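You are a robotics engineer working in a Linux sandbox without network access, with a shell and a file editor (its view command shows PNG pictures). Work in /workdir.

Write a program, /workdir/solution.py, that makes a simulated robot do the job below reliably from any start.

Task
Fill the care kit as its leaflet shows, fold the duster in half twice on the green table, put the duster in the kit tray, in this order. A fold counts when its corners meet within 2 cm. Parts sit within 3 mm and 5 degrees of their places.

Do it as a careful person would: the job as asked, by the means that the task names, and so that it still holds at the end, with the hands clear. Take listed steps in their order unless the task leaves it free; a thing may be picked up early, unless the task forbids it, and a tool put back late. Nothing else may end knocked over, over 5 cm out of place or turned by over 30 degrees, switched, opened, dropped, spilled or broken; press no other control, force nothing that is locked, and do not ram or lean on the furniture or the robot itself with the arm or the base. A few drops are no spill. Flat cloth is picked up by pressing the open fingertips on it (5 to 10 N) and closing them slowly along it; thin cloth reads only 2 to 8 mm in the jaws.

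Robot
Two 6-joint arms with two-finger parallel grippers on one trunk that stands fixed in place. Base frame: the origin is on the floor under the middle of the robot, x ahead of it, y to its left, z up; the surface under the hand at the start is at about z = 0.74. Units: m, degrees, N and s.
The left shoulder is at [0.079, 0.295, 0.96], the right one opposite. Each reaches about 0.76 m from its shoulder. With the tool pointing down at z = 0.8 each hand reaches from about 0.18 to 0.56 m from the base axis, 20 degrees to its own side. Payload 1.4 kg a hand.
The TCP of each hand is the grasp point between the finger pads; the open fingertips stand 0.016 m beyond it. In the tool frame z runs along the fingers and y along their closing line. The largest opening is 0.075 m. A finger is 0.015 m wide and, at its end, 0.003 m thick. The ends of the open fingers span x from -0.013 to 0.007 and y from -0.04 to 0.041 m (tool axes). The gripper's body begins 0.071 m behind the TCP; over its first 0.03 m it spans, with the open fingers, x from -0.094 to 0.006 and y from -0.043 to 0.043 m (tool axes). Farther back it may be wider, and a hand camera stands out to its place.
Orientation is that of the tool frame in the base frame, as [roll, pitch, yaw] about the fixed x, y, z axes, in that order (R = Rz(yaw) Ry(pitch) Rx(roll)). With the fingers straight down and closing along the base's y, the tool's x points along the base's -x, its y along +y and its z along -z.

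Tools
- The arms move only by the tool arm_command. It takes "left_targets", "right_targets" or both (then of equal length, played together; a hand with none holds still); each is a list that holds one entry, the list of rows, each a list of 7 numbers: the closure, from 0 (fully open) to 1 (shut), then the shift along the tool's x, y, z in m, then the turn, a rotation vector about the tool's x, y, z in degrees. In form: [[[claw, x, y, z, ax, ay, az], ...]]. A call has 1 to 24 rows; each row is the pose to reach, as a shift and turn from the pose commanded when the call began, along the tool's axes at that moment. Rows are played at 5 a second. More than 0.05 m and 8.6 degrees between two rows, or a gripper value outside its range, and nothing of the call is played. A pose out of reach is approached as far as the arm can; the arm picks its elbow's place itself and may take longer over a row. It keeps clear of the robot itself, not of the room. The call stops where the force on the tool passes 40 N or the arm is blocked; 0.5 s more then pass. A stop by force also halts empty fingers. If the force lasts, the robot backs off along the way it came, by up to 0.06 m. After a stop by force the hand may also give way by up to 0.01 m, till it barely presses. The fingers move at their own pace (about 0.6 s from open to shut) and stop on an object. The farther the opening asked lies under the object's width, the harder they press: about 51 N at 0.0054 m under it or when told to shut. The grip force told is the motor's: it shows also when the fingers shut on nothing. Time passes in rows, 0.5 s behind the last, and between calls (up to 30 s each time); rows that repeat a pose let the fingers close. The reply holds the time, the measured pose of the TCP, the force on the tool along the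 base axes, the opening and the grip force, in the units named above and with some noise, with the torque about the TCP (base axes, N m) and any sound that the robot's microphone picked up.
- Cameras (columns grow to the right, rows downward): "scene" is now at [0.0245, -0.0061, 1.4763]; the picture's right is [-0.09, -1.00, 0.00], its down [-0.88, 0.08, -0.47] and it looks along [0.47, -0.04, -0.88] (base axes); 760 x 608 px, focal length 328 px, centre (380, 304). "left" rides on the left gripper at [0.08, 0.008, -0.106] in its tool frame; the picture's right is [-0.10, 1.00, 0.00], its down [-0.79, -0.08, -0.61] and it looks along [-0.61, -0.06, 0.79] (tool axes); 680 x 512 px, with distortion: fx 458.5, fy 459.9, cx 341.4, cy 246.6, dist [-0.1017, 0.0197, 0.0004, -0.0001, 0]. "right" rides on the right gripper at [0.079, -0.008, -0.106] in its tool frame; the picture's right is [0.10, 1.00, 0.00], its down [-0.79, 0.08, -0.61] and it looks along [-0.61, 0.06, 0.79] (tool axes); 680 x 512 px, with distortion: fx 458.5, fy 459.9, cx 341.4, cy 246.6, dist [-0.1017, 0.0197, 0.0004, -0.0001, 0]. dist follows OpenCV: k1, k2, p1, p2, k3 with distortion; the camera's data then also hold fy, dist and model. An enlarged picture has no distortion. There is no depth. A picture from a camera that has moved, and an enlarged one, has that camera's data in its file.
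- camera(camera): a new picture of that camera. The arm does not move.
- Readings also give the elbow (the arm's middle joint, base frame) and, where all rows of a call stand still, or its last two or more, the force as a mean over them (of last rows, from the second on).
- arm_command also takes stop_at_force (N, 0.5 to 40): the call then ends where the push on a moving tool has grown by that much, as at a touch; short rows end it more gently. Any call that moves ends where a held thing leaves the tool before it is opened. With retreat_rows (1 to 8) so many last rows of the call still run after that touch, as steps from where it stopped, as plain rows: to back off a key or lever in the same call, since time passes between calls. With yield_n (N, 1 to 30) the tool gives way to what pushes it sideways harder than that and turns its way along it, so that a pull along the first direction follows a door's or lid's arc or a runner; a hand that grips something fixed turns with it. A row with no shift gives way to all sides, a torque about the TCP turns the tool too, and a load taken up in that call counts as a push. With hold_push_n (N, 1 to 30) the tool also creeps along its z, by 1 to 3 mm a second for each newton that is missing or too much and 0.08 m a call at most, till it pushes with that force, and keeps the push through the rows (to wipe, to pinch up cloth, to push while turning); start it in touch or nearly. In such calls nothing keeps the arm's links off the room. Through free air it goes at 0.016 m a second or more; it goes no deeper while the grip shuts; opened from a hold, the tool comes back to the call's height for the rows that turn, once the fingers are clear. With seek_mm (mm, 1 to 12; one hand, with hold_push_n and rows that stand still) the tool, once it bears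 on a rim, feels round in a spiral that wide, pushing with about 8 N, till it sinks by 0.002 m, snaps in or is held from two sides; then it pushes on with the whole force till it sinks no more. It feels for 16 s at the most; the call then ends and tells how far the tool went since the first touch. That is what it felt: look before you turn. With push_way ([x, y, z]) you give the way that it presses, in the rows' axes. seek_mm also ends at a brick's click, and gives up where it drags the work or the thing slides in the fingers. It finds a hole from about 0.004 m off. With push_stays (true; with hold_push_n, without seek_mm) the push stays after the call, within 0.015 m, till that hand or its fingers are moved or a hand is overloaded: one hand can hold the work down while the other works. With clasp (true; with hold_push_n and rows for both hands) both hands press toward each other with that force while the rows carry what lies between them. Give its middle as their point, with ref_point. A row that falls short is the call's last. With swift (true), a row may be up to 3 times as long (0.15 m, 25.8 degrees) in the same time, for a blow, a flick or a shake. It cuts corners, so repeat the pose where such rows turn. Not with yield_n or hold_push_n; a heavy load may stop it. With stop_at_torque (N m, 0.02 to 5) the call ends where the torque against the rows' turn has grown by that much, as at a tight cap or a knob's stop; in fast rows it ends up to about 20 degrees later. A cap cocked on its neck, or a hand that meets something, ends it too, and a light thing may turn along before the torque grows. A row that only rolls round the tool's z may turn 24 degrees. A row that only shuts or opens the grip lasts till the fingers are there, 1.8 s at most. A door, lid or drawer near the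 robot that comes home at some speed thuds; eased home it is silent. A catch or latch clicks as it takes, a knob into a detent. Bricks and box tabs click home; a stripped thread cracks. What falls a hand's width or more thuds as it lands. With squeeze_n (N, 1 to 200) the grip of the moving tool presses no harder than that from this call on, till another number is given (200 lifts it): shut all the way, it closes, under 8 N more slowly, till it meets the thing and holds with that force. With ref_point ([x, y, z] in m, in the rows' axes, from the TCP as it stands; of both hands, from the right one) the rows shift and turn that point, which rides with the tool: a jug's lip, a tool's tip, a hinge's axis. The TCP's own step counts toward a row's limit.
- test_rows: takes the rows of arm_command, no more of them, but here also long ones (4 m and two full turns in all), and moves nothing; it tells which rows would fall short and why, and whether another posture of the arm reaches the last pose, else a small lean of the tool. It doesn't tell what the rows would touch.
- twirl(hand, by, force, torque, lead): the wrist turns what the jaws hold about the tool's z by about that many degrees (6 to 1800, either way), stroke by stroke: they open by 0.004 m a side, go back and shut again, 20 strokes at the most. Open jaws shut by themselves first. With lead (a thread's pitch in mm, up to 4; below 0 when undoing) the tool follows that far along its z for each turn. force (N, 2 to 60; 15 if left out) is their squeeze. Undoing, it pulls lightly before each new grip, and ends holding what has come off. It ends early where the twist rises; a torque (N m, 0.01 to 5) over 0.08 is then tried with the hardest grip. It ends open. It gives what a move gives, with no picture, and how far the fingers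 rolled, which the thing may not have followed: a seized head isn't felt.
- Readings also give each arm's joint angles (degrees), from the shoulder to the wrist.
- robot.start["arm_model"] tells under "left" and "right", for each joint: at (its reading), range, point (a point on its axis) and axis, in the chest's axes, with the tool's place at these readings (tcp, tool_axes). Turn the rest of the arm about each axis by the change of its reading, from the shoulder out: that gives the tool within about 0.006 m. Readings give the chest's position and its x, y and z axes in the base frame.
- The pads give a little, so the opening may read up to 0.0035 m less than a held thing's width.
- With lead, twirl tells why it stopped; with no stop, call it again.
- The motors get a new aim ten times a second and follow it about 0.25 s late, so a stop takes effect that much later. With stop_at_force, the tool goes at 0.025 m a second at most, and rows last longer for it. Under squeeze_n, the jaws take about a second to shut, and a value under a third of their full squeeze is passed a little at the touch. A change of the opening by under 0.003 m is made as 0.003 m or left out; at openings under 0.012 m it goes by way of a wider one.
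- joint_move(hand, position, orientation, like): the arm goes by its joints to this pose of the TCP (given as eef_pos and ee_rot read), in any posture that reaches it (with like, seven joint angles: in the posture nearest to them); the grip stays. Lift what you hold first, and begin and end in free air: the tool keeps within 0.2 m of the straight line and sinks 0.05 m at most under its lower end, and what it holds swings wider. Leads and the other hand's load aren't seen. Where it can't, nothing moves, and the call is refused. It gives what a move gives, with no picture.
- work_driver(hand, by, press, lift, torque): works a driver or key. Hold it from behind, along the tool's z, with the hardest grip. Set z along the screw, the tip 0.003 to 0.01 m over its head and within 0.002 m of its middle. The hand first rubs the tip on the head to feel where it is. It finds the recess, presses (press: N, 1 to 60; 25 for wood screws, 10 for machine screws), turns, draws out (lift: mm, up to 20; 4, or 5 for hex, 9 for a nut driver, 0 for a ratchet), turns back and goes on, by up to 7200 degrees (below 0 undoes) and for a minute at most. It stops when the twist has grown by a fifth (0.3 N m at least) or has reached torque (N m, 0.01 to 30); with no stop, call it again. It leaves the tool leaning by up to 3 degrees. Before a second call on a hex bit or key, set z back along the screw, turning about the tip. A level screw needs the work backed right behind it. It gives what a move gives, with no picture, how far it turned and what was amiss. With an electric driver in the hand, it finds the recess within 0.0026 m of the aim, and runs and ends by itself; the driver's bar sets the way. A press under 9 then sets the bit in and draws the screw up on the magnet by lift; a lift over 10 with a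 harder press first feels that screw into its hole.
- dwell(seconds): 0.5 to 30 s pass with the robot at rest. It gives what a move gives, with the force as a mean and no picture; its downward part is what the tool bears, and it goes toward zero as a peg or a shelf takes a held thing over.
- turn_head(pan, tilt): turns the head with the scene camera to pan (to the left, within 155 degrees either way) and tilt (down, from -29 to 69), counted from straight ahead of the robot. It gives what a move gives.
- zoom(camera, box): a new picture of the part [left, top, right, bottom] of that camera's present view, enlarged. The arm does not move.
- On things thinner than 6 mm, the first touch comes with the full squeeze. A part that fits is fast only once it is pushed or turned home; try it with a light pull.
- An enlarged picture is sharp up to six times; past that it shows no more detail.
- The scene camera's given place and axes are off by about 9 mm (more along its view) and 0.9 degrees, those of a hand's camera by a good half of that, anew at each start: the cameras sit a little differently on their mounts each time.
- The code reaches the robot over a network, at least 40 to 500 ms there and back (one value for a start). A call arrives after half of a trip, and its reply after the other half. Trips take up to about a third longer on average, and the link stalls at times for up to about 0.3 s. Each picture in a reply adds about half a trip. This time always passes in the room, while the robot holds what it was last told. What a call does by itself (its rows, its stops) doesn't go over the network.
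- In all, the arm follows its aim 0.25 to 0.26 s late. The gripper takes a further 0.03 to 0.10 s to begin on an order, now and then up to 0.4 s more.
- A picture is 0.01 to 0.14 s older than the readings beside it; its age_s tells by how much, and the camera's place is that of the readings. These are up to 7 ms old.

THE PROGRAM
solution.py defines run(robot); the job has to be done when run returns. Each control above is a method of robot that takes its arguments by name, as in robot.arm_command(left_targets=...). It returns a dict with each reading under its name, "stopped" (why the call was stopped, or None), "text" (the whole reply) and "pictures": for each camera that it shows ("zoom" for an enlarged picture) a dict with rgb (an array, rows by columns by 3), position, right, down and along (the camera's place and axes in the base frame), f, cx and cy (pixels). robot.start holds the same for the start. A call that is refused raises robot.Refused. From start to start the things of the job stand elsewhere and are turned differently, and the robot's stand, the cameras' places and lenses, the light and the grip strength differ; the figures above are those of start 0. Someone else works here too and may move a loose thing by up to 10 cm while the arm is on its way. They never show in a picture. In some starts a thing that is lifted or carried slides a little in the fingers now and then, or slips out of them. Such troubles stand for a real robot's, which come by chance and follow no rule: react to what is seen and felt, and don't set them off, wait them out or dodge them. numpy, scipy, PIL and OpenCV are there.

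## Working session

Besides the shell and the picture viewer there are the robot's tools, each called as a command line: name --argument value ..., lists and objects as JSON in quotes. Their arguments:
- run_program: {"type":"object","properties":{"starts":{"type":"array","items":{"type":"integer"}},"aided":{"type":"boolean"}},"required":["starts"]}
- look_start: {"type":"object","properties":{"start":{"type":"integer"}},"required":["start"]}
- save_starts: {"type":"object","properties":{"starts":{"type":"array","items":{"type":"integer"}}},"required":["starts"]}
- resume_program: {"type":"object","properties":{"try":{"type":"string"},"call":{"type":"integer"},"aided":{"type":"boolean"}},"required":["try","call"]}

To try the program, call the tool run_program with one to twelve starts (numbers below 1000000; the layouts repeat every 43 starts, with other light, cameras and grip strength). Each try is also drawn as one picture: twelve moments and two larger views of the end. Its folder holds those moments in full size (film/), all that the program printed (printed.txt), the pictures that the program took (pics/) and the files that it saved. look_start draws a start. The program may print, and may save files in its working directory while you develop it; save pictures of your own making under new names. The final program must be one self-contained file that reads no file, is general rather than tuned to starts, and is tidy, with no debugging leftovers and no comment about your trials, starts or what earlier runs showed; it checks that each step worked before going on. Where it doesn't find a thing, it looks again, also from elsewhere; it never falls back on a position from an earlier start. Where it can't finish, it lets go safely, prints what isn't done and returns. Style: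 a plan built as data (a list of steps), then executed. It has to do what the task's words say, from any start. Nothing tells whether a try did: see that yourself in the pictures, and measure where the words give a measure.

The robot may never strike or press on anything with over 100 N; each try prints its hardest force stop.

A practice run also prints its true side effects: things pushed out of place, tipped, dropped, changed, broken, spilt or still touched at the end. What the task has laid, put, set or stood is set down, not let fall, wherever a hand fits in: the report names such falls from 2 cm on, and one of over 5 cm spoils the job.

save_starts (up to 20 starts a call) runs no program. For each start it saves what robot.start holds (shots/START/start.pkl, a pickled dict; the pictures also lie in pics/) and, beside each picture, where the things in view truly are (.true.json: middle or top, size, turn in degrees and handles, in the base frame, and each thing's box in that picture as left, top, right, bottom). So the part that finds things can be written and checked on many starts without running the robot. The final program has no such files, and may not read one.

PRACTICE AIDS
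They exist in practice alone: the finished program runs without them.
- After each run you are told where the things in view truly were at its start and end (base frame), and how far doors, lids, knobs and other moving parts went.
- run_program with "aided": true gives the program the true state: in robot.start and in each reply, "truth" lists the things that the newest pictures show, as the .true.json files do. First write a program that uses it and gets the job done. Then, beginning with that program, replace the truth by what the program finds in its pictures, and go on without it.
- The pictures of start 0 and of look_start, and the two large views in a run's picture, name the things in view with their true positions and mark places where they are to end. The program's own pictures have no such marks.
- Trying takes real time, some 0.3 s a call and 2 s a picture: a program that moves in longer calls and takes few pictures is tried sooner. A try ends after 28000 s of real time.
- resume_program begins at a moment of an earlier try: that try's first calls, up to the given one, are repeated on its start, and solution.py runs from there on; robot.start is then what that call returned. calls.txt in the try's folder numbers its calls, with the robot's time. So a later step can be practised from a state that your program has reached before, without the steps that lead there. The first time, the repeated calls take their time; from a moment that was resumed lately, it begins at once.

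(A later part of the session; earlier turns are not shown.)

```bash
cd /workdir; cat src/g_cell.py; cat dev/devx.py; cat mk.sh v.sh; cat dev/lib.py
```

```text
# ---------------------------------------------------------------- the workplace

HEAD_TILT = 54
# Where each hand looks at the duster from: ahead and outward of its middle, height, turn and lean.
SIGHTS = ((-0.10, 0.04, 0.97, 0, 0), (-0.03, 0.0, 0.93, 35, 10), (-0.14, 0.10, 0.89, 0, 28), (0.03, 0.10, 0.90, -30, 20),
          (0.08, 0.03, 0.88, 0, 30), (-0.06, -0.10, 0.88, 0, 14), (-0.10, 0.02, 0.88, -35, 4))


class Cell(Body):
    """The robot with what it knows of its table."""

    def __init__(self, robot):
        super().__init__(robot)
        self.head = self.table = self.rim = None
        self.mount, self.casts = np.zeros(6), {}

    def from_head(self, at=None, half_width=0.28):
        """A picture from the head, whole or enlarged about a point."""
        box = None
        if at is not None:
            half = np.array([1.0, 0.8]) * half_width * 1000 * self.head.pixels_per_mm(at)
            middle = np.clip(self.head.project(at), half, self.head.size - half)
            box = np.r_[middle - half, middle + half]
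        return View(self.picture("scene", box), self.casts["scene"]).nudged(self.mount)

    def from_hand(self, arm, box=None):
        """A picture from a hand, in the place that its readings give."""
        return View(self.picture(arm.name, box), self.casts.get(arm.name, (0.0, 0.0)))

    def survey_table(self):
        for arm in self.arms:
            self.park(arm)
        for pan, tilt in ((0, HEAD_TILT), (0, HEAD_TILT + 8), (10, HEAD_TILT), (-10, HEAD_TILT)):
            self.call("turn_head", pan=pan, tilt=tilt)
            picture = self.picture("scene")
            self.casts["scene"] = colour_cast(View(picture))
            self.head, self.mount = View(picture, self.casts["scene"]), np.zeros(6)
            place = find_table(self.head)
            if place is None:
                continue
            close = [self.from_head(at_height(place, TABLE_Z) + (x, y, 0)) for x in (-0.16, 0.16) for y in (0.25, -0.25)]
            self.table, self.mount, matching = fit_table(self.head, close, place)
            if matching > 120:
                self.head = self.head.nudged(self.mount)
                return
        raise Trouble("the green table was not found")

    def survey_duster(self):
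        rim = duster_rim(self.from_head())
        if rim is None:
            raise Trouble("the duster was not found")
        self.rim = duster_rim(self.from_head(rim[0].mean(0), 0.27))

    def landmarks(self):
        points, tangents = table_edges(self.table)
        open_side = (points[:, 0] < self.table[0]) | (points[:, 1] > self.table[1] + 0.2)
        return joined([self.rim, (points[open_side], tangents[open_side])])

    def sight(self, arm):
        """A picture from a hand, from which its arm learns where it truly is. None if nothing known is in it."""
        return arm.learn(self.from_hand(arm),
                         lambda view, prior: fit_edges(view, prior, self.landmarks(), arm.free_of_hand(view)))

    def find_fingertips(self, arm):
        middle = self.rim[0].mean(0)
        for height, back in ((0.88, 0.08), (0.91, 0.1), (0.86, 0.04)):
            self.travel(arm, leaning(arm, np.zeros(3), at_height(middle - back * unit(flat(middle - arm.base)), height)))
            view = self.from_hand(arm, (150, 66, 530, 352))
            pixels = fingertip_pixels(view, view.project(arm.reading.outward(TIP_CORNERS)))
            if pixels is not None:
                return arm.learn_tips(view, pixels)
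        raise Trouble(f"the {arm.name} fingertips could not be made out")

    def calibrate(self, arm):
        self.grip([arm], WIDEST)
        self.find_fingertips(arm)
        middle, seen = flat(self.rim[0].mean(0)), 0
        for ahead, outward, height, turn, lean in SIGHTS:
            pose = leaning(arm, np.zeros(3), middle + (ahead, outward * arm.side, height), turn * arm.side, lean)
            if pose is not None:
                self.travel(arm, pose)
                seen += self.sight(arm) is not None
        self.park(arm)
        if seen < 4:
            raise Trouble(f"the {arm.name} hand's camera did not recognise the table")


import pickle, time
np.set_printoptions(precision=3,suppress=True,linewidth=170)
LAY={0: [0.423, 0.032, 0.535, -0.02], 1: [0.499, -0.004, 0.585, -0.07], 2: [0.413, 0.119, 0.535, 0.08], 3: [0.499, 0.02, 0.585, -0.02], 4: [0.439, 0.134, 0.535, 0.08], 5: [0.474, 0.029, 0.585, -0.02], 6: [0.479, 0.073, 0.585, 0.03], 7: [0.445, -0.034, 0.535, -0.07], 8: [0.434, 0.024, 0.535, -0.02], 9: [0.51, 0.149, 0.585, 0.08], 10: [0.489, 0.084, 0.585, 0.03], 11: [0.488, -0.079, 0.585, -0.12], 12: [0.475, -0.006, 0.585, -0.07], 13: [0.467, 0.133, 0.585, 0.08], 14: [0.537, 0.109, 0.635, 0.03], 15: [0.488, 0.064, 0.585, 0.03], 16: [0.4, 0.08, 0.485, 0.03], 17: [0.524, 0.063, 0.635, 0.03], 18: [0.504, 0.03, 0.585, -0.02], 19: [0.426, -0.011, 0.535, -0.07], 20: [0.42, 0.011, 0.535, -0.02], 21: [0.408, 0.133, 0.535, 0.08], 22: [0.378, 0.077, 0.485, 0.03], 23: [0.506, -0.032, 0.585, -0.07], 24: [0.457, 0.019, 0.585, -0.02], 25: [0.465, 0.018, 0.585, -0.02], 26: [0.427, -0.013, 0.535, -0.07], 27: [0.459, -0.087, 0.585, -0.12], 28: [0.435, 0.049, 0.535, -0.02], 29: [0.549, 0.019, 0.635, -0.02], 30: [0.452, 0.068, 0.535, 0.03], 31: [0.47, -0.03, 0.585, -0.07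], 32: [0.539, 0.084, 0.635, 0.03], 33: [0.536, -0.031, 0.635, -0.07], 34: [0.5, 0.069, 0.585, 0.03], 35: [0.533, 0.014, 0.635, -0.02], 36: [0.497, 0.062, 0.585, 0.03], 37: [0.484, 0.116, 0.585, 0.03], 38: [0.487, 0.066, 0.585, 0.03], 39: [0.503, 0.123, 0.585, 0.08], 40: [0.422, -0.031, 0.535, -0.07], 41: [0.469, 0.074, 0.585, 0.03], 42: [0.528, 0.115, 0.635, 0.08]}
def layout(robot):
    T=robot.start['truth']; k=[t for t in T if t['name']=='duster'][0]['centre'][:2]+[t for t in T if t['name']=='green table'][0]['top'][:2]
    return min(LAY,key=lambda s:norm(np.subtract(LAY[s],k)))
def to_map(c,P):
    t=c.true_table; return (np.array(P,float)-[t[0],t[1],0])@about_z(np.degrees(c.table[2])).T+[c.table[0],c.table[1],0]
def setup(robot,arms=(0,1)):
    c=Cell(robot); c.true_table=[t for t in robot.start['truth'] if t['name']=='green table'][0]['top']
    c.survey_table(); c.survey_duster()
    for i in arms: c.calibrate(c.arms[i])
    return c
def shot(c,at,w=0.25):
    half=np.array([1,.8])*w*1000*c.head.pixels_per_mm(at); m=c.head.project(at)
    return c.robot.zoom(camera='scene',box=[int(v) for v in np.r_[m-half,m+half]])['truth']
def cloth(c,tag,at=None,w=.25):
    T=shot(c,c.rim[0].mean(0) if at is None else at,w); t=[t for t in T if t['name']=='duster'][0]; C=to_map(c,t['own_corners'])
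    open('tags.txt','a').write(f"{tag.replace(' ','_')} {c.robot.pics}\n")
    print(tag,(C*1e3-[0,0,740]).round().astype(int).tolist(),'top',t['top_z'],'open',t['lies_open']); return C
def mm(v): return (np.asarray(v)*1e3).round(1).tolist()
import builtins, traceback
_log=open('log.txt','w')
def print(*a): builtins.print(*a,file=_log,flush=True)
class Proxy:
    def __init__(s,r): s.r=r; s.start=r.start; s.Refused=r.Refused; s.f=open('replies.txt','w'); s.n=0; s.pics=0
    def __getattr__(s,name):
        def call(**k):
            r=getattr(s.r,name)(**k); s.n+=1; s.pics+=name in('camera','zoom')
            s.f.write(f"#{s.n} {name} { {a:(len(b[0]) if 'targets' in a else b) for a,b in k.items()} }\n")
            if name not in('camera','zoom'): s.f.write(r['text']+'\n')
            s.f.flush(); return r
        return call
def run(robot):
    t0=time.time()
    try: experiment(Proxy(robot))
    except Exception: print(traceback.format_exc()[-600:])
    print('real',round(time.time()-t0))
def dump(c,name):
    c.call('dwell',seconds=.5); print('DUMP',name,c.robot.n)
    slim=lambda v:{k:x for k,x in v.__dict__.items() if k not in('rgb','smooth','tones')}
    pickle.dump(dict(arms=[(a.bias,a.doubt,a.opening) for a in c.arms],head=slim(c.head),rest={k:v for k,v in c.__dict__.items() if k not in('robot','left','right','arms','head')}),open(name+'.pkl','wb'))
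def restore(robot,path):
    S=pickle.load(open(path,'rb')); c=Cell(robot); c.__dict__.update(S['rest']); c.head=object.__new__(View); c.head.__dict__.update(S['head'])
    for a,(b,d,o) in zip(c.arms,S['arms']): a.bias,a.doubt,a.opening=b,d,o
    return c
def next_job():
    import json; Q=json.load(open('/workdir/dev/queue.json')); json.dump(Q[1:],open('/workdir/dev/queue.json','w')); print('JOB',Q[0]); return Q[0]
def cached(robot,s,run='033',name='fold2'):
    c=restore(robot,f'/workdir/runs/{run}_start{s}/{name}.pkl'); c.left.opening=c.right.opening=WIDEST
    c.park(c.left); c.park(c.right); c.call('turn_head',pan=0,tilt=HEAD_TILT); return c
#!/bin/sh
cd /workdir; cat src/*.py dev/devx.py "$@" > solution.py; python3 -m py_compile solution.py
#!/bin/sh
# v.sh run from-pattern drop-pattern
for d in /workdir/runs/$1_start*; do echo "== ${d##*start}"; sed -n "/$2/,\$p" $d/log.txt | grep -v "^real\|^DUMP${3:+\\|$3}" | cut -c1-200; grep -h "out of reach\|stopped in" $d/replies.txt | grep -v "left the tool" | cut -c1-130 | head -3; done; date
import glob, json, pickle, sys, os, time
for f in sorted(glob.glob('/workdir/src/*.py')): exec(compile(open(f).read(),f,'exec'))
np.set_printoptions(precision=4,suppress=True,linewidth=170)
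sys.path.insert(0,'/workdir/dev')
from mont import montage
def load(f,cast=(0,0)):
    p=json.load(open(f[:-4]+'.json')); p['rgb']=cv2.imread(f)[:,:,::-1].copy(); return View(p,cast)
def rundir(s,run): return f'/workdir/runs/{run}_start{s}/'
def files(s,run): return sorted(glob.glob(rundir(s,run)+'pics/*.png'))[3:]
def truth0(s):
    return json.load(open(f'/workdir/shots/{s%43}/pics/000_scene.true.json'))['things']
def draw(view,P=None,col=(255,0,0),im=None,px=None):
    if im is None: im=np.ascontiguousarray(view.rgb[:,:,::-1].astype(np.uint8))
    for u in (view.project(P) if px is None else px):
        if abs(u).max()<5000: cv2.circle(im,tuple(np.round(u).astype(int)),1,col,-1)
    return im
SURV=[(s,'010') for s in [1,2,5,11,13,16,20,27,31,36,39,42]]+[(s,'011') for s in [3,7,14,22,25,37]]

def scene_views(s,run,n=5):
    F=files(s,run)[:n]; cast=colour_cast(load(F[0])); return [load(f,cast) for f in F]
def gray(m): return cv2.cvtColor((m*255).astype(np.uint8),8)
```

```bash
cd /workdir; cat dev/t12.py; cat dev/ya.py
```

```text
exec(open('/workdir/dev/lib.py').read())
from base import pose_of
tab=pickle.load(open('/workdir/dev/tab.pkl','rb'))
HY=[.0812,.0217,-.0299,-.0696,-.0994]; HR=[.0292,.0188,.0217,.0112,.0112]; zb=.757
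def traymodel(o):
    L=[segment([.158,.118,zb],[.158,-.118,zb],30),segment([.08,-.118,zb],[.158,-.118,zb],12),segment([.08,.118,zb],[.158,.118,zb],12),segment([.07,.11,zb],[.07,-.11,zb],30)]
    for y,r in zip(HY,HR): L.append(arc(np.array([.114,y,zb]),r,int(r*1000)+14))
    P,T=joined(L); return P+o,T
def free_of(v):
    m=np.ones(v.rgb.shape[:2],np.uint8)
    cv2.fillPoly(m,[np.array([[0,512],[0,330],[190,150],[280,150],[280,340],[410,340],[410,150],[500,150],[680,300],[680,512]])],0)
    return m.astype(np.float32)
out={}; ims=[]
for s in [3,7,22,25,14,37]:
    run='011'; V=scene_views(s,run,6); T=truth0(s); t=np.array([t for t in T if t['name']=='green table'][0]['top'])
    tr=np.array([t for t in T if t['name']=='kit tray' and 'top' in t][0]['top'])+[.041,0,0]; tr[2]=0
    place,x=tab[s]
    P,Tn=duster_rim(V[5].nudged(x)); Rz=about_z(np.degrees(place[2])); P=(P-[place[0],place[1],0])@Rz+[t[0],t[1],0]; Tn=Tn@Rz
    TP,TT=table_edges([t[0],t[1],0]); far=TP[:,0]>t[0]+.08; ok=~(far&(TP[:,1]<t[1]+.15))&(TP[:,0]>.2)
    M=joined([(P,Tn),(TP[ok],TT[ok]),traymodel(tr)])
    if not os.path.exists(rundir(s,run)+'log.pkl'): print(s,'nolog'); continue
    log=pickle.load(open(rundir(s,run)+'log.pkl','rb'))
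    F=sorted(glob.glob(rundir(s,run)+'pics/*.png'))[3:]; last=None; prev={'left':np.zeros(6),'right':np.zeros(6)}
    for i,l in enumerate(log):
        if 'left_eef_pos' in l[2]: last=l[2]
        if l[0] in('camera','zoom'): f=F.pop(0)
        if l[0]=='camera' and l[1]['camera']!='scene':
            h=l[1]['camera']; v=load(f); free=free_of(v)
            img=np.dstack([v.tones[...,0]*25,v.tones[...,1]*150,v.tones[...,2]*150])
            best=None
            sh=best_shift(v,*M,70,img,free); 
            for x in (np.r_[0,0,0,sh[1]/460,-sh[0]/460,0],prev[h]):
                for reach in (20,14,9,6,4,3,2):
                    e=find_edges(v.nudged(x),*M,reach,img if reach>3 else None,free)
                    res=lambda x:misfit(v.nudged(x),M[0],e)
                    x=solve(res,x,np.zeros(6),[.02]*3+[.08]*3,reach/4)
                k=(abs(res(x))<.7).sum()
                if best is None or k>best[0]: best=(k,x,len(e.index),e)
            k,x,n,e=best
            if k>60 and k>.6*n: prev[h]=x
            res=lambda x:misfit(v.nudged(x),M[0],e); r=res(x)
            J=np.stack([(res(x+d)-r)/1e-5 for d in np.eye(6)*1e-5],1)[abs(r)<.8]
            p,R=pose_of(last,h); w=v.nudged(x)
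            dR=w.axes@v.axes.T; dp=w.eye+dR@(p-v.eye)-p
            out.setdefault((s,h),[]).append(dict(f=f,p=p,R=R,q=np.array(last[h+'_joint angles']),eye=v.eye,axes=v.axes,x=x,H=J.T@J,k=k,n=n))
            if s in(3,7): print(s,h,i+1,k,n,p,'dp',(dp*1e3).round(1),'rot tool',np.degrees(rotvec_of(dR)@R).round(2),np.round(last[h+'_joint angles']))
pickle.dump(out,open('/workdir/dev/poses.pkl','wb'))
import os
TIP=np.array([.005,0,.016]); XX=np.array([1.,0,0]); Y=np.array([0,1.,0])
def dirv(b): return about_z(b)[:,0]
def spread(C): return mm(max(norm(p-q) for p in C for q in C))
def ready(robot):
    s=layout(robot); path=f'/workdir/dev/cal/{s}.pkl'
    if os.path.exists(path):
        c=restore(robot,path); c.left.opening=c.right.opening=WIDEST; c.park(c.left); c.park(c.right); c.call('turn_head',pan=0,tilt=HEAD_TILT)
        c.rim=(np.array([[*LAY[s][:2],.74]]),None)
    else:
        c=setup(robot); dump(c,path[:-4])
    c.x0=c.table[0]-.308; return c,s
def pairs(tag,C): print(' ',tag,'SPREAD',spread(C),'far T-B',mm(C[2]-C[1])[:2],'held T-B',mm(C[3]-C[0])[:2],'held-far',mm((C[0]+C[3]-C[1]-C[2])/2)[:2])
CAM=box_points((.068,-.028,-.137),(.108,.028,-.097),.02); BODY=box_points((-.094,-.066,-.101),(.006,.066,-.071),.02); WR=box_points((-.075,-.035,-.2),(-.01,.035,-.1),.03)
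def room(a,p):
    pts=p.outward(np.vstack([CAM,BODY,WR])); return min(a.leeway(p),np.maximum(pts[:,0]-.165,pts[:,2]-.84).min()+.002,pts[:,2].min()-.735)
def facing(c,m,u,half,lean,tilt,spare=.012):
    """u points left; tilt>0: tips point outward."""
    best=None
    for t in sorted(np.arange(tilt-48,tilt+49,3.),key=lambda t:abs(t-tilt)):
        if abs(t)>45: continue
        T=turned(-u*np.radians(t)); P={a:placing(TIP,m+u*half*a.side,T@attitude(bearing(-u*a.side),lean)) for a in c.arms}
        r=min(room(a,p) for a,p in P.items())
        if best is None or r>best[0]: best=r,t,P
        if r>spare: break
    c.info.append((round(best[1]),round(best[0]*1e3))); return best[2]
def level(c,m,u,half,lean):
    P={}
    for a in c.arms:
        opts=[(l,t,placing(TIP,m+u*half*a.side,attitude(bearing(-u*a.side)+t*a.side,l))) for _,l,t in sorted((l-lean+1.3*abs(t),l,t) for l in range(lean,35,3) for t in range(-20,36,5))]
        l,t,P[a]=next((o for o in opts if room(a,o[2])>.012),None) or max(opts,key=lambda o:room(a,o[2])); c.info.append(('L',l,t))
    return P
def follow(c,W,**k): return c.move({a:[P[a] for P in W] for a in W[0]},limp=True,**k)
def down(c,arms): return np.mean([a.reading.axes.T@-UP for a in arms],0).tolist()
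def gather(c,poses,w,force,out=0.,u=Y,step=0.,inward=XX):
    """step: how much higher the finger on the `inward` side stands."""
    arms=list(poses); c.grip(arms,w); tip=lambda x:np.arcsin(step/max(x,.02)); ax=np.cross(inward,UP)
    poses={a:p.turned_about(p.outward(TIP),turned(ax*tip(w))).shifted(UP*step/2) for a,p in poses.items()}
    for a,p in poses.items(): c.travel(a,p.shifted(-p.axes[:,2]*.04),height=.84)
    low={a:p.shifted(UP*.007) for a,p in poses.items()}
    c.move({a:[p] for a,p in low.items()},step=.01); c.settle(low)
    n=min(14,int(w/.0032)); ws=[w]*8+list(np.linspace(w,0,n+1)[1:])+[0]*2
    c.play({a:[(a.reading.turned_about(a.reading.outward(TIP),turned(ax*(tip(x)-tip(w)))).shifted(u*a.side*out*min(1,i/8)),x) for i,x in enumerate(ws)] for a in arms},limp=True,hold_push_n=force,push_way=down(c,arms))
    print(' shut',[mm(a.pose.outward(TIP)-p.outward(TIP)) for a,p in poses.items()],[a.width for a in arms],c.stopped and c.stopped[:60]); return {a:a.pose.outward(TIP) for a in arms}
def note(c,tag): open('tags.txt','a').write(f"{tag} {c.robot.pics}\n")
def peek(c,a,tag,box=(170,90,510,345)): c.from_hand(a,box); note(c,tag)
def clear(c,arms):
    if len(arms)>1:
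        d=unit(flat(c.left.pose.at-c.right.pose.at))
        c.move({a:[a.drawn_in(a.pose.shifted(UP*.03+d*a.side*.03+[0,.05*a.side,0]))] for a in arms})
    for a in sorted(arms,key=lambda a:a.pose.at[0]): c.park(a)
def let_go(c,arms,way,w=.022):
    c.grip(arms,w,4,limp=True)
    c.move({a:[a.drawn_in(a.pose.shifted(-a.pose.axes[:,2]*d+way*e)) for d,e in((.012,.003),(.05,.006))] for a in arms},step=.008,limp=True)
def fold1(c,inset=.025,lean=16,pull=.004,drag=.04,tilt=30,z=.008):
    c.survey_duster(); K=duster_corners(c.rim); C=cloth(c,'start'); c.info=[]
    u=unit(flat(K[0]+K[3]-K[1]-K[2])); M=at_height(K.mean(0),TABLE_Z); half=norm(K[0]+K[3]-K[1]-K[2])/4-inset
    end=np.array([np.clip(.35,c.x0+.05,c.x0+.13),max(0,c.table[1]+.045),TABLE_Z+z]); top=end+XX*(.17+drag)+UP*(.175-z)
    P=level(c,M,u,half,lean); gather(c,P,.037,6); half+=pull; assert min(a.width for a in c.arms)>.001
    W=[{a:p.shifted(UP*.03) for a,p in P.items()},facing(c,(M+UP*.175)*.7+top*.3,u,half,lean,0),facing(c,top,Y,half,lean,12)]; follow(c,W,step=.02)
    W=[facing(c,m,Y,half,lean,t) for m,t in (((top+end+XX*.02)/2-UP*drag*.2,tilt*.6),(end+XX*.02+UP*.006,tilt),(end,tilt))]; follow(c,W,step=.012)
    print(' plan',c.info); let_go(c,c.arms,-XX); clear(c,c.arms)
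    C=cloth(c,'fold1',end+XX*.08); print('GAPS',mm(C[3]-C[0])[:2],mm(C[2]-C[1])[:2])
def rect(c):
    c.survey_duster(); K=duster_corners(c.rim)
    if norm(K[0]-K[1])<norm(K[1]-K[2]): K=np.roll(K,1,0)
    return at_height(K.mean(0),TABLE_Z),unit(flat(K[1]+K[2]-K[0]-K[3])),K
def spin(c,offset=-15,r=.10,force=3,stretch=.002,rows=22,gy=.0):
    M,u,K=rect(c); u=u*np.sign(-u[1]); h=bearing(u); G=np.array([np.clip(.43,c.x0+.18,c.x0+.225),max(0.,c.table[1]+gy),TABLE_Z])
    def at(k): return {a:M+(G-M)*[min(1,1.5*k),np.clip(2*k-1,0,1),0]-a.side*dirv(h*(1-k)+offset)*(r+stretch*k) for a in c.arms}
    def path(k):
        P={}
        for a,p in at(k).items():
            head=.45*a.heading_to(p)-.55*90*a.side
            P[a]=next((q for q in (placing(TIP,p,attitude(head-(head-a.heading_to(p))*max(0,l-34)/14,l)) for l in range(22,45)) if a.reaches(q,.015)),placing(TIP,p,attitude(a.heading_to(p),44)))
        return P
    P=path(0); c.grip(c.arms,0)
    print(' spinplan',[[(round(a.leeway(p)*1e3),round(np.degrees(np.arccos(-p.axes[2,2])))) for a,p in path(k).items()] for k in(0,.5,1)])
    for a,p in P.items(): c.travel(a,p.shifted(UP*.03),height=.84)
    c.move({a:[p.shifted(UP*.006)] for a,p in P.items()},step=.01); pw=down(c,c.arms)
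    c.grip(list(P),0,7,hold_push_n=force,push_way=pw); dz={a:(a.pose.outward(TIP)-P[a].outward(TIP))[2] for a in P}
    W=[path(k) for k in np.linspace(0,1,rows+1)[1:]]; W+=W[-1:]*2
    c.play({a:[(a.aim(w[a].shifted(UP*dz[a])),0) for w in W] for a in P},limp=True,hold_push_n=force,push_way=pw)
    print(' spun',c.stopped,mm(list(dz.values())),[mm(a.pose.outward(TIP)-W[-1][a].outward(TIP)) for a in P])
    c.move({a:[a.pose.shifted(UP*.04)] for a in P},step=.01); clear(c,list(P))
    C=cloth(c,'turned',G); print('GAPS',mm(C[3]-C[0])[:2],mm(C[2]-C[1])[:2],'angle',round(bearing(C[1]+C[2]-C[0]-C[3])),'len',mm(norm(C[1]-C[0]))); return C
def near_end(c):
    c.survey_duster(); K=duster_corners(c.rim); K=K[np.argsort(K[:,0])]; near=K[:2][np.argsort(K[:2,1])]; far=K[2:][np.argsort(K[2:,1])]
    n=unit(flat(far.mean(0)-near.mean(0))); return at_height(near[0],TABLE_Z),at_height(near[1],TABLE_Z),n,np.cross(UP,n)
def flip(c,C,a0=-.002,w=.039,force=12,ia=.013,ic=.022,lean=28,pull=.003,tilt=-25,grip=.042,zl=.012,zs=.014,wo=.05,static=1,out=.004,side=.005,step=.0015):
    R,Lf=c.right,c.left; Cl,O,n,u=near_end(c); d=a0+w/2; c.info=[]
    ats={R:Cl+n*(d-.002)+u*ic,Lf:O+n*(d-.003)-u*ia}; M=(ats[R]+ats[Lf])/2; half=norm(ats[R]-ats[Lf])/2; v=unit(ats[Lf]-ats[R])
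    got=gather(c,level(c,M,v,half,lean),w,force,out,u,step,n); half+=pull; peek(c,Lf,'jaws')
    D=cloth(c,'pinched',M+n*.1,.22); print(' gath',mm((D-C)@n)); M=at_height((got[R]+got[Lf])/2,TABLE_Z); assert min(a.width for a in c.arms)>.001
    F=max(c.x0+.195,.43); B=np.array([F-.178,M[1],TABLE_Z+.17])
    follow(c,[facing(c,M+UP*.025,u,half,lean,5),facing(c,(M+B)/2+UP*.01,u,half,lean,15),facing(c,B,Y,half,lean,15)],step=.015)
    D=cloth(c,'dragged',B+[.18,0,-.17],.18); pairs('dragged',D)
    far=at_height(D[[1,2]].mean(0),TABLE_Z); n=unit(flat(far-B)-Y*(half+side)); u=np.cross(UP,n); E=far-u*(half+side)-n*grip; mid=E-n*.03; print(' F',mm(F),mm(far[:2]),'dir',round(bearing(n)))
    P=lambda x,z,t:facing(c,E+n*x+UP*z,u,half,lean,t)
    Q=P(0,zl,tilt); t=c.info[-1][0]; follow(c,[P(-.12,.135,5),P(-.075,.075,tilt*.7),P(-.04,.03,tilt),P(-.015,zl+.004,tilt),Q],step=.012); c.settle(Q,.002,1)
    D=cloth(c,'laid',mid,.14); pairs('laid',D); print(' far moved',mm(D[[1,2]].mean(0)-far)[:2]); peek(c,Lf,'h1')
    cl=n*np.cos(np.radians(t))+UP*np.sin(np.radians(t)); sh=-cl*wo/2*static+UP*(abs(cl[2])*wo/2*(1-abs(static)))
    c.play({a:[(a.aim(p.shifted(sh*k)),wo*k) for k in (.15,.3,.5,.75,1,1,1)] for a,p in Q.items()},limp=True); pairs('open',cloth(c,'open',mid,.14)); peek(c,Lf,'h2')
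    x=sh@n-wo/2*cl@n
    def low(x,t):
        P(x+wo/2,zs,t); t=c.info.pop()[0]; return P(x+wo/2*np.cos(np.radians(t)),zs+wo/2*abs(np.sin(np.radians(t))),t)
    follow(c,[low(x+.004,0),low(.01,10),low(.04,15)],step=.008); peek(c,Lf,'h3')
    c.move({a:[a.drawn_in(a.pose.shifted(UP*.04))] for a in c.arms},step=.02,limp=True); print(' plan',c.info)
    clear(c,c.arms); C=cloth(c,'fold2',mid,.14); pairs('END',C); print(' far moved',mm(C[[1,2]].mean(0)-far)[:2]); return C
def ends(rim,M,u,band=.022):
    d=rim[0]-M; near=abs(d@np.cross(UP,u))<band; t=d@u
    return t[near&(t<0)].max(),t[near&(t>0)].min()
def stow(c,C,w=.05,force=10,frac=.55,a0=-.008,tilt=30,step=.005):
    R=c.right; c.survey_duster(); K=duster_corners(c.rim); mid=at_height(K.mean(0),TABLE_Z); e=unit(flat(K[2]-K[1])); u=np.cross(UP,e)
    E=at_height(K[1]+(K[2]-K[1])*frac,TABLE_Z); t0,t1=ends(c.rim,E+u*.08,u); E=E+u*(.08+t0)
    def pose(p,h,t=0):
        Q=[placing(TIP,p,turned(dirv(h)*np.radians(t))@attitude(h,l)) for l in range(0,45,3)]; return next((q for q in Q if R.reaches(q,.015)),Q[-1])
    h=bearing(e); got=gather(c,{R:pose(E+u*(a0+w/2),h)},w,force,step=step,inward=u)[R]; D=cloth(c,'gripped',mid,.14); print(' moved',mm((D-C)@u)); peek(c,R,'edge')
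    tray=np.array([c.table[0]-.146,c.table[1]-.266,.745]); L=.13; end=tray+[(frac-.5)*.16,-.065,.010]; H=.766+.175; top=at_height(end+Y*(L+.025),H)
    W=[pose(at_height(got+u*.01,.78),h),pose(at_height(got+u*.06,.85),h),pose(at_height(got+u*.09,H),h),pose(top,0)]
    V=[pose(at_height(top,.745+L+.015),0,5),pose(at_height(end+Y*(L*.5+.012),.745+L*.5),0,tilt*.6),pose(end+Y*.015+UP*.006,0,tilt),pose(end,0,tilt)]
    print(' room',[round(R.leeway(p)*1e3) for p in W+V]); c.move({R:W},step=.012,limp=True); c.call('dwell',seconds=.5); D=cloth(c,'hang',tray+Y*.08+UP*.1,.18); print(' hang',mm(D-D.mean(0)))
    c.move({R:V},step=.008,limp=True); pairs('put',cloth(c,'put',tray,.16))
    let_go(c,[R],-Y,.03); c.park(R); C=cloth(c,'final',tray,.16); pairs('TRAY',C)
```

View /workdir/start0/pics/000_scene.png

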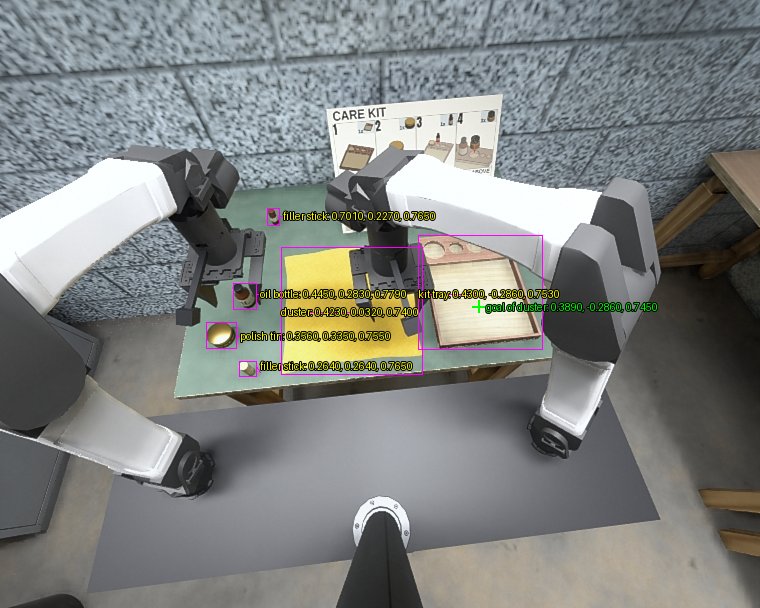

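```bash
cd /workdir; ls runs | sed 's/_start.*//' | uniq -c | tr '\n' ' '; echo; ls runs/010_start1/pics runs/011_start3/pics | tr '\n' ' '; cat shots/0/pics/000_scene.true.json | head -c 3000; cat dev/mont.py; cat dev/pick.py
```

```text
      1 002       1 005       2 006       1 007       1 008       1 009      12 010       6 011       6 012       6 013       6 014       6 015       6 016       6 017       6 018       1 019       6 020       6 021       6 022       6 023       6 024       6 025       6 026       6 027       1 028       1 029       6 030       6 031       6 032       6 033       6 034       6 035       6 036       6 037       6 038       6 039       6 040       6 041       6 042       6 043       6 044       6 045       6 046       6 047       6 048       6 049       6 050       6 051       6 052       6 053       6 054       6 055       6 056       6 057       6 058       6 059 
runs/010_start1/pics: 000_left.json 000_left.png 000_right.json 000_right.png 000_scene.json 000_scene.png 005_scene.json 005_scene.png 006_zoom.json 006_zoom.png 007_zoom.json 007_zoom.png 008_zoom.json 008_zoom.png 009_zoom.json 009_zoom.png 010_zoom.json 010_zoom.png 011_zoom.json 011_zoom.png 012_zoom.json 012_zoom.png 013_zoom.json 013_zoom.png 014_zoom.json 014_zoom.png 015_zoom.json 015_zoom.png 016_zoom.json 016_zoom.png  runs/011_start3/pics: 000_left.json 000_left.png 000_right.json 000_right.png 000_scene.json 000_scene.png 004_scene.json 004_scene.png 005_zoom.json 005_zoom.png 006_zoom.json 006_zoom.png 007_zoom.json 007_zoom.png 008_zoom.json 008_zoom.png 009_zoom.json 009_zoom.png 015_left.json 015_left.png 016_zoom.json 016_zoom.png 019_zoom.json 019_zoom.png 025_left.json 025_left.png 027_left.json 027_left.png 030_left.json 030_left.png 032_left.json 032_left.png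 037_left.json 037_left.png 042_left.json 042_left.png 047_left.json 047_left.png 051_left.json 051_left.png 056_left.json 056_left.png 059_left.json 059_left.png 061_left.json 061_left.png 066_left.json 066_left.png 068_left.json 068_left.png 077_right.json 077_right.png 078_zoom.json 078_zoom.png 080_zoom.json 080_zoom.png 086_right.json 086_right.png 089_right.json 089_right.png 091_right.json 091_right.png 093_right.json 093_right.png 098_right.json 098_right.png 103_right.json 103_right.png 108_right.json 108_right.png 112_right.json 112_right.png 115_right.json 115_right.png 120_right.json 120_right.png 124_right.json 124_right.png 129_right.json 129_right.png {"time_s": 0.0, "things": [{"name": "polish tin", "centre": [0.356, 0.335, 0.755], "size": [0.056, 0.056, 0.03], "yaw": 120.0, "tilt": 0, "foot_top_z": [0.74, 0.77], "box": [206, 322, 236, 348]}, {"name": "oil bottle", "centre": [0.445, 0.283, 0.779], "size": [0.034, 0.034, 0.078], "yaw": 68.0, "tilt": 0, "foot_top_z": [0.74, 0.818], "box": [233, 283, 256, 309]}, {"name": "buffing brush", "centre": [0.637, 0.288, 0.759], "size": [0.04, 0.04, 0.038], "yaw": 42.0, "tilt": 0, "foot_top_z": [0.74, 0.778]}, {"name": "filler stick", "centre": [0.701, 0.227, 0.765], "size": [0.019, 0.019, 0.05], "yaw": -64.0, "tilt": 0, "foot_top_z": [0.74, 0.79], "box": [267, 208, 279, 225]}, {"name": "filler stick", "centre": [0.264, 0.264, 0.765], "size": [0.019, 0.019, 0.05], "yaw": -78.0, "tilt": 0, "foot_top_z": [0.74, 0.79], "box": [239, 361, 256, 376]}, {"name": "duster", "centre": [0.423, 0.032, 0.74], "corners": [[0.576, 0.198, 0.741], [0.253, 0.196, 0.741], [0.262, -0.128, 0.741], [0.585, -0.125, 0.741]], "top_z": 0.743, "own_corners": [[0.253, 0.196, 0.741], [0.262, -0.128, 0.741], [0.585, -0.125, 0.741], [0.576, 0.198,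 0.741]], "lies_open": 1.0, "box": [281, 247, 422, 374]}, {"name": "green table", "top": [0.535, -0.02, 0.74], "size": [0.89, 0.61], "yaw": -90.0}, {"name": "kit tray", "top": [0.389, -0.286, 0.745], "size": [0.224, 0.222], "yaw": -90.0}, {"name": "kit tray", "centre": [0.43, -0.286, 0.753], "size": [0.236, 0.316, 0.026], "yaw": -90.0, "tilt": 0, "foot_top_z": [0.74, 0.766], "box": [418, 235, 542, 349]}]}import sys,cv2,numpy as np,glob,os
def montage(files,cols,out,w=500,flip=True):
    ims=[]
    for f in files:
        im=cv2.imread(f) if isinstance(f,str) else f
        if isinstance(f,str) and flip and ('left' in f or 'right' in f): im=im[::-1,::-1].copy()
        h=int(w*0.78); s=min(w/im.shape[1],h/im.shape[0])
        im=cv2.resize(im,None,fx=s,fy=s,interpolation=cv2.INTER_AREA)
        c=np.zeros((h,w,3),np.uint8); c[:im.shape[0],:im.shape[1]]=im[:h,:w]
        if isinstance(f,str): cv2.putText(c,os.path.basename(f)[:-4],(3,14),0,0.5,(0,0,255),1)
        ims.append(c)
    while len(ims)%cols: ims.append(ims[0]*0)
    cv2.imwrite(out,np.vstack([np.hstack(ims[i:i+cols]) for i in range(0,len(ims),cols)]))
if __name__=='__main__':
    montage(sys.argv[3:],int(sys.argv[1]),'/workdir/pics/m.png',int(sys.argv[2]))
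import sys,re,os
# pick.py RUN "starts" tags...  -> montage of the head zooms logged with these tags (+N: Nth picture after)
run,starts=sys.argv[1],sys.argv[2].split(); out=[]
for s in starts:
    d=f'/workdir/runs/{run}_start{s}'; idx=dict(l.split()[:2] for l in open(d+'/tags.txt')) if os.path.exists(d+'/tags.txt') else {}
    P=sorted(f for f in os.listdir(d+'/pics') if f.endswith('.png'))
    for t in sys.argv[4:]:
        m=re.match(r'(.*?)([+-]\d+)?$',t); n=idx.get(m[1])
        if n is None: out.append(f'{d}/pics/000_scene.png'); continue
        k=int(n)+2; out.append(f'{d}/pics/'+P[min(len(P)-1,k+int(m[2] or 0))])
os.system(f'python3 /workdir/dev/mont.py {len(sys.argv)-4} {sys.argv[3]} '+' '.join(out))
```

```bash
cd /workdir; python3 dev/mont.py 2 760 $(ls runs/010_start1/pics/*.png | sed -n '4,9p')
```

```text
(no output)
```

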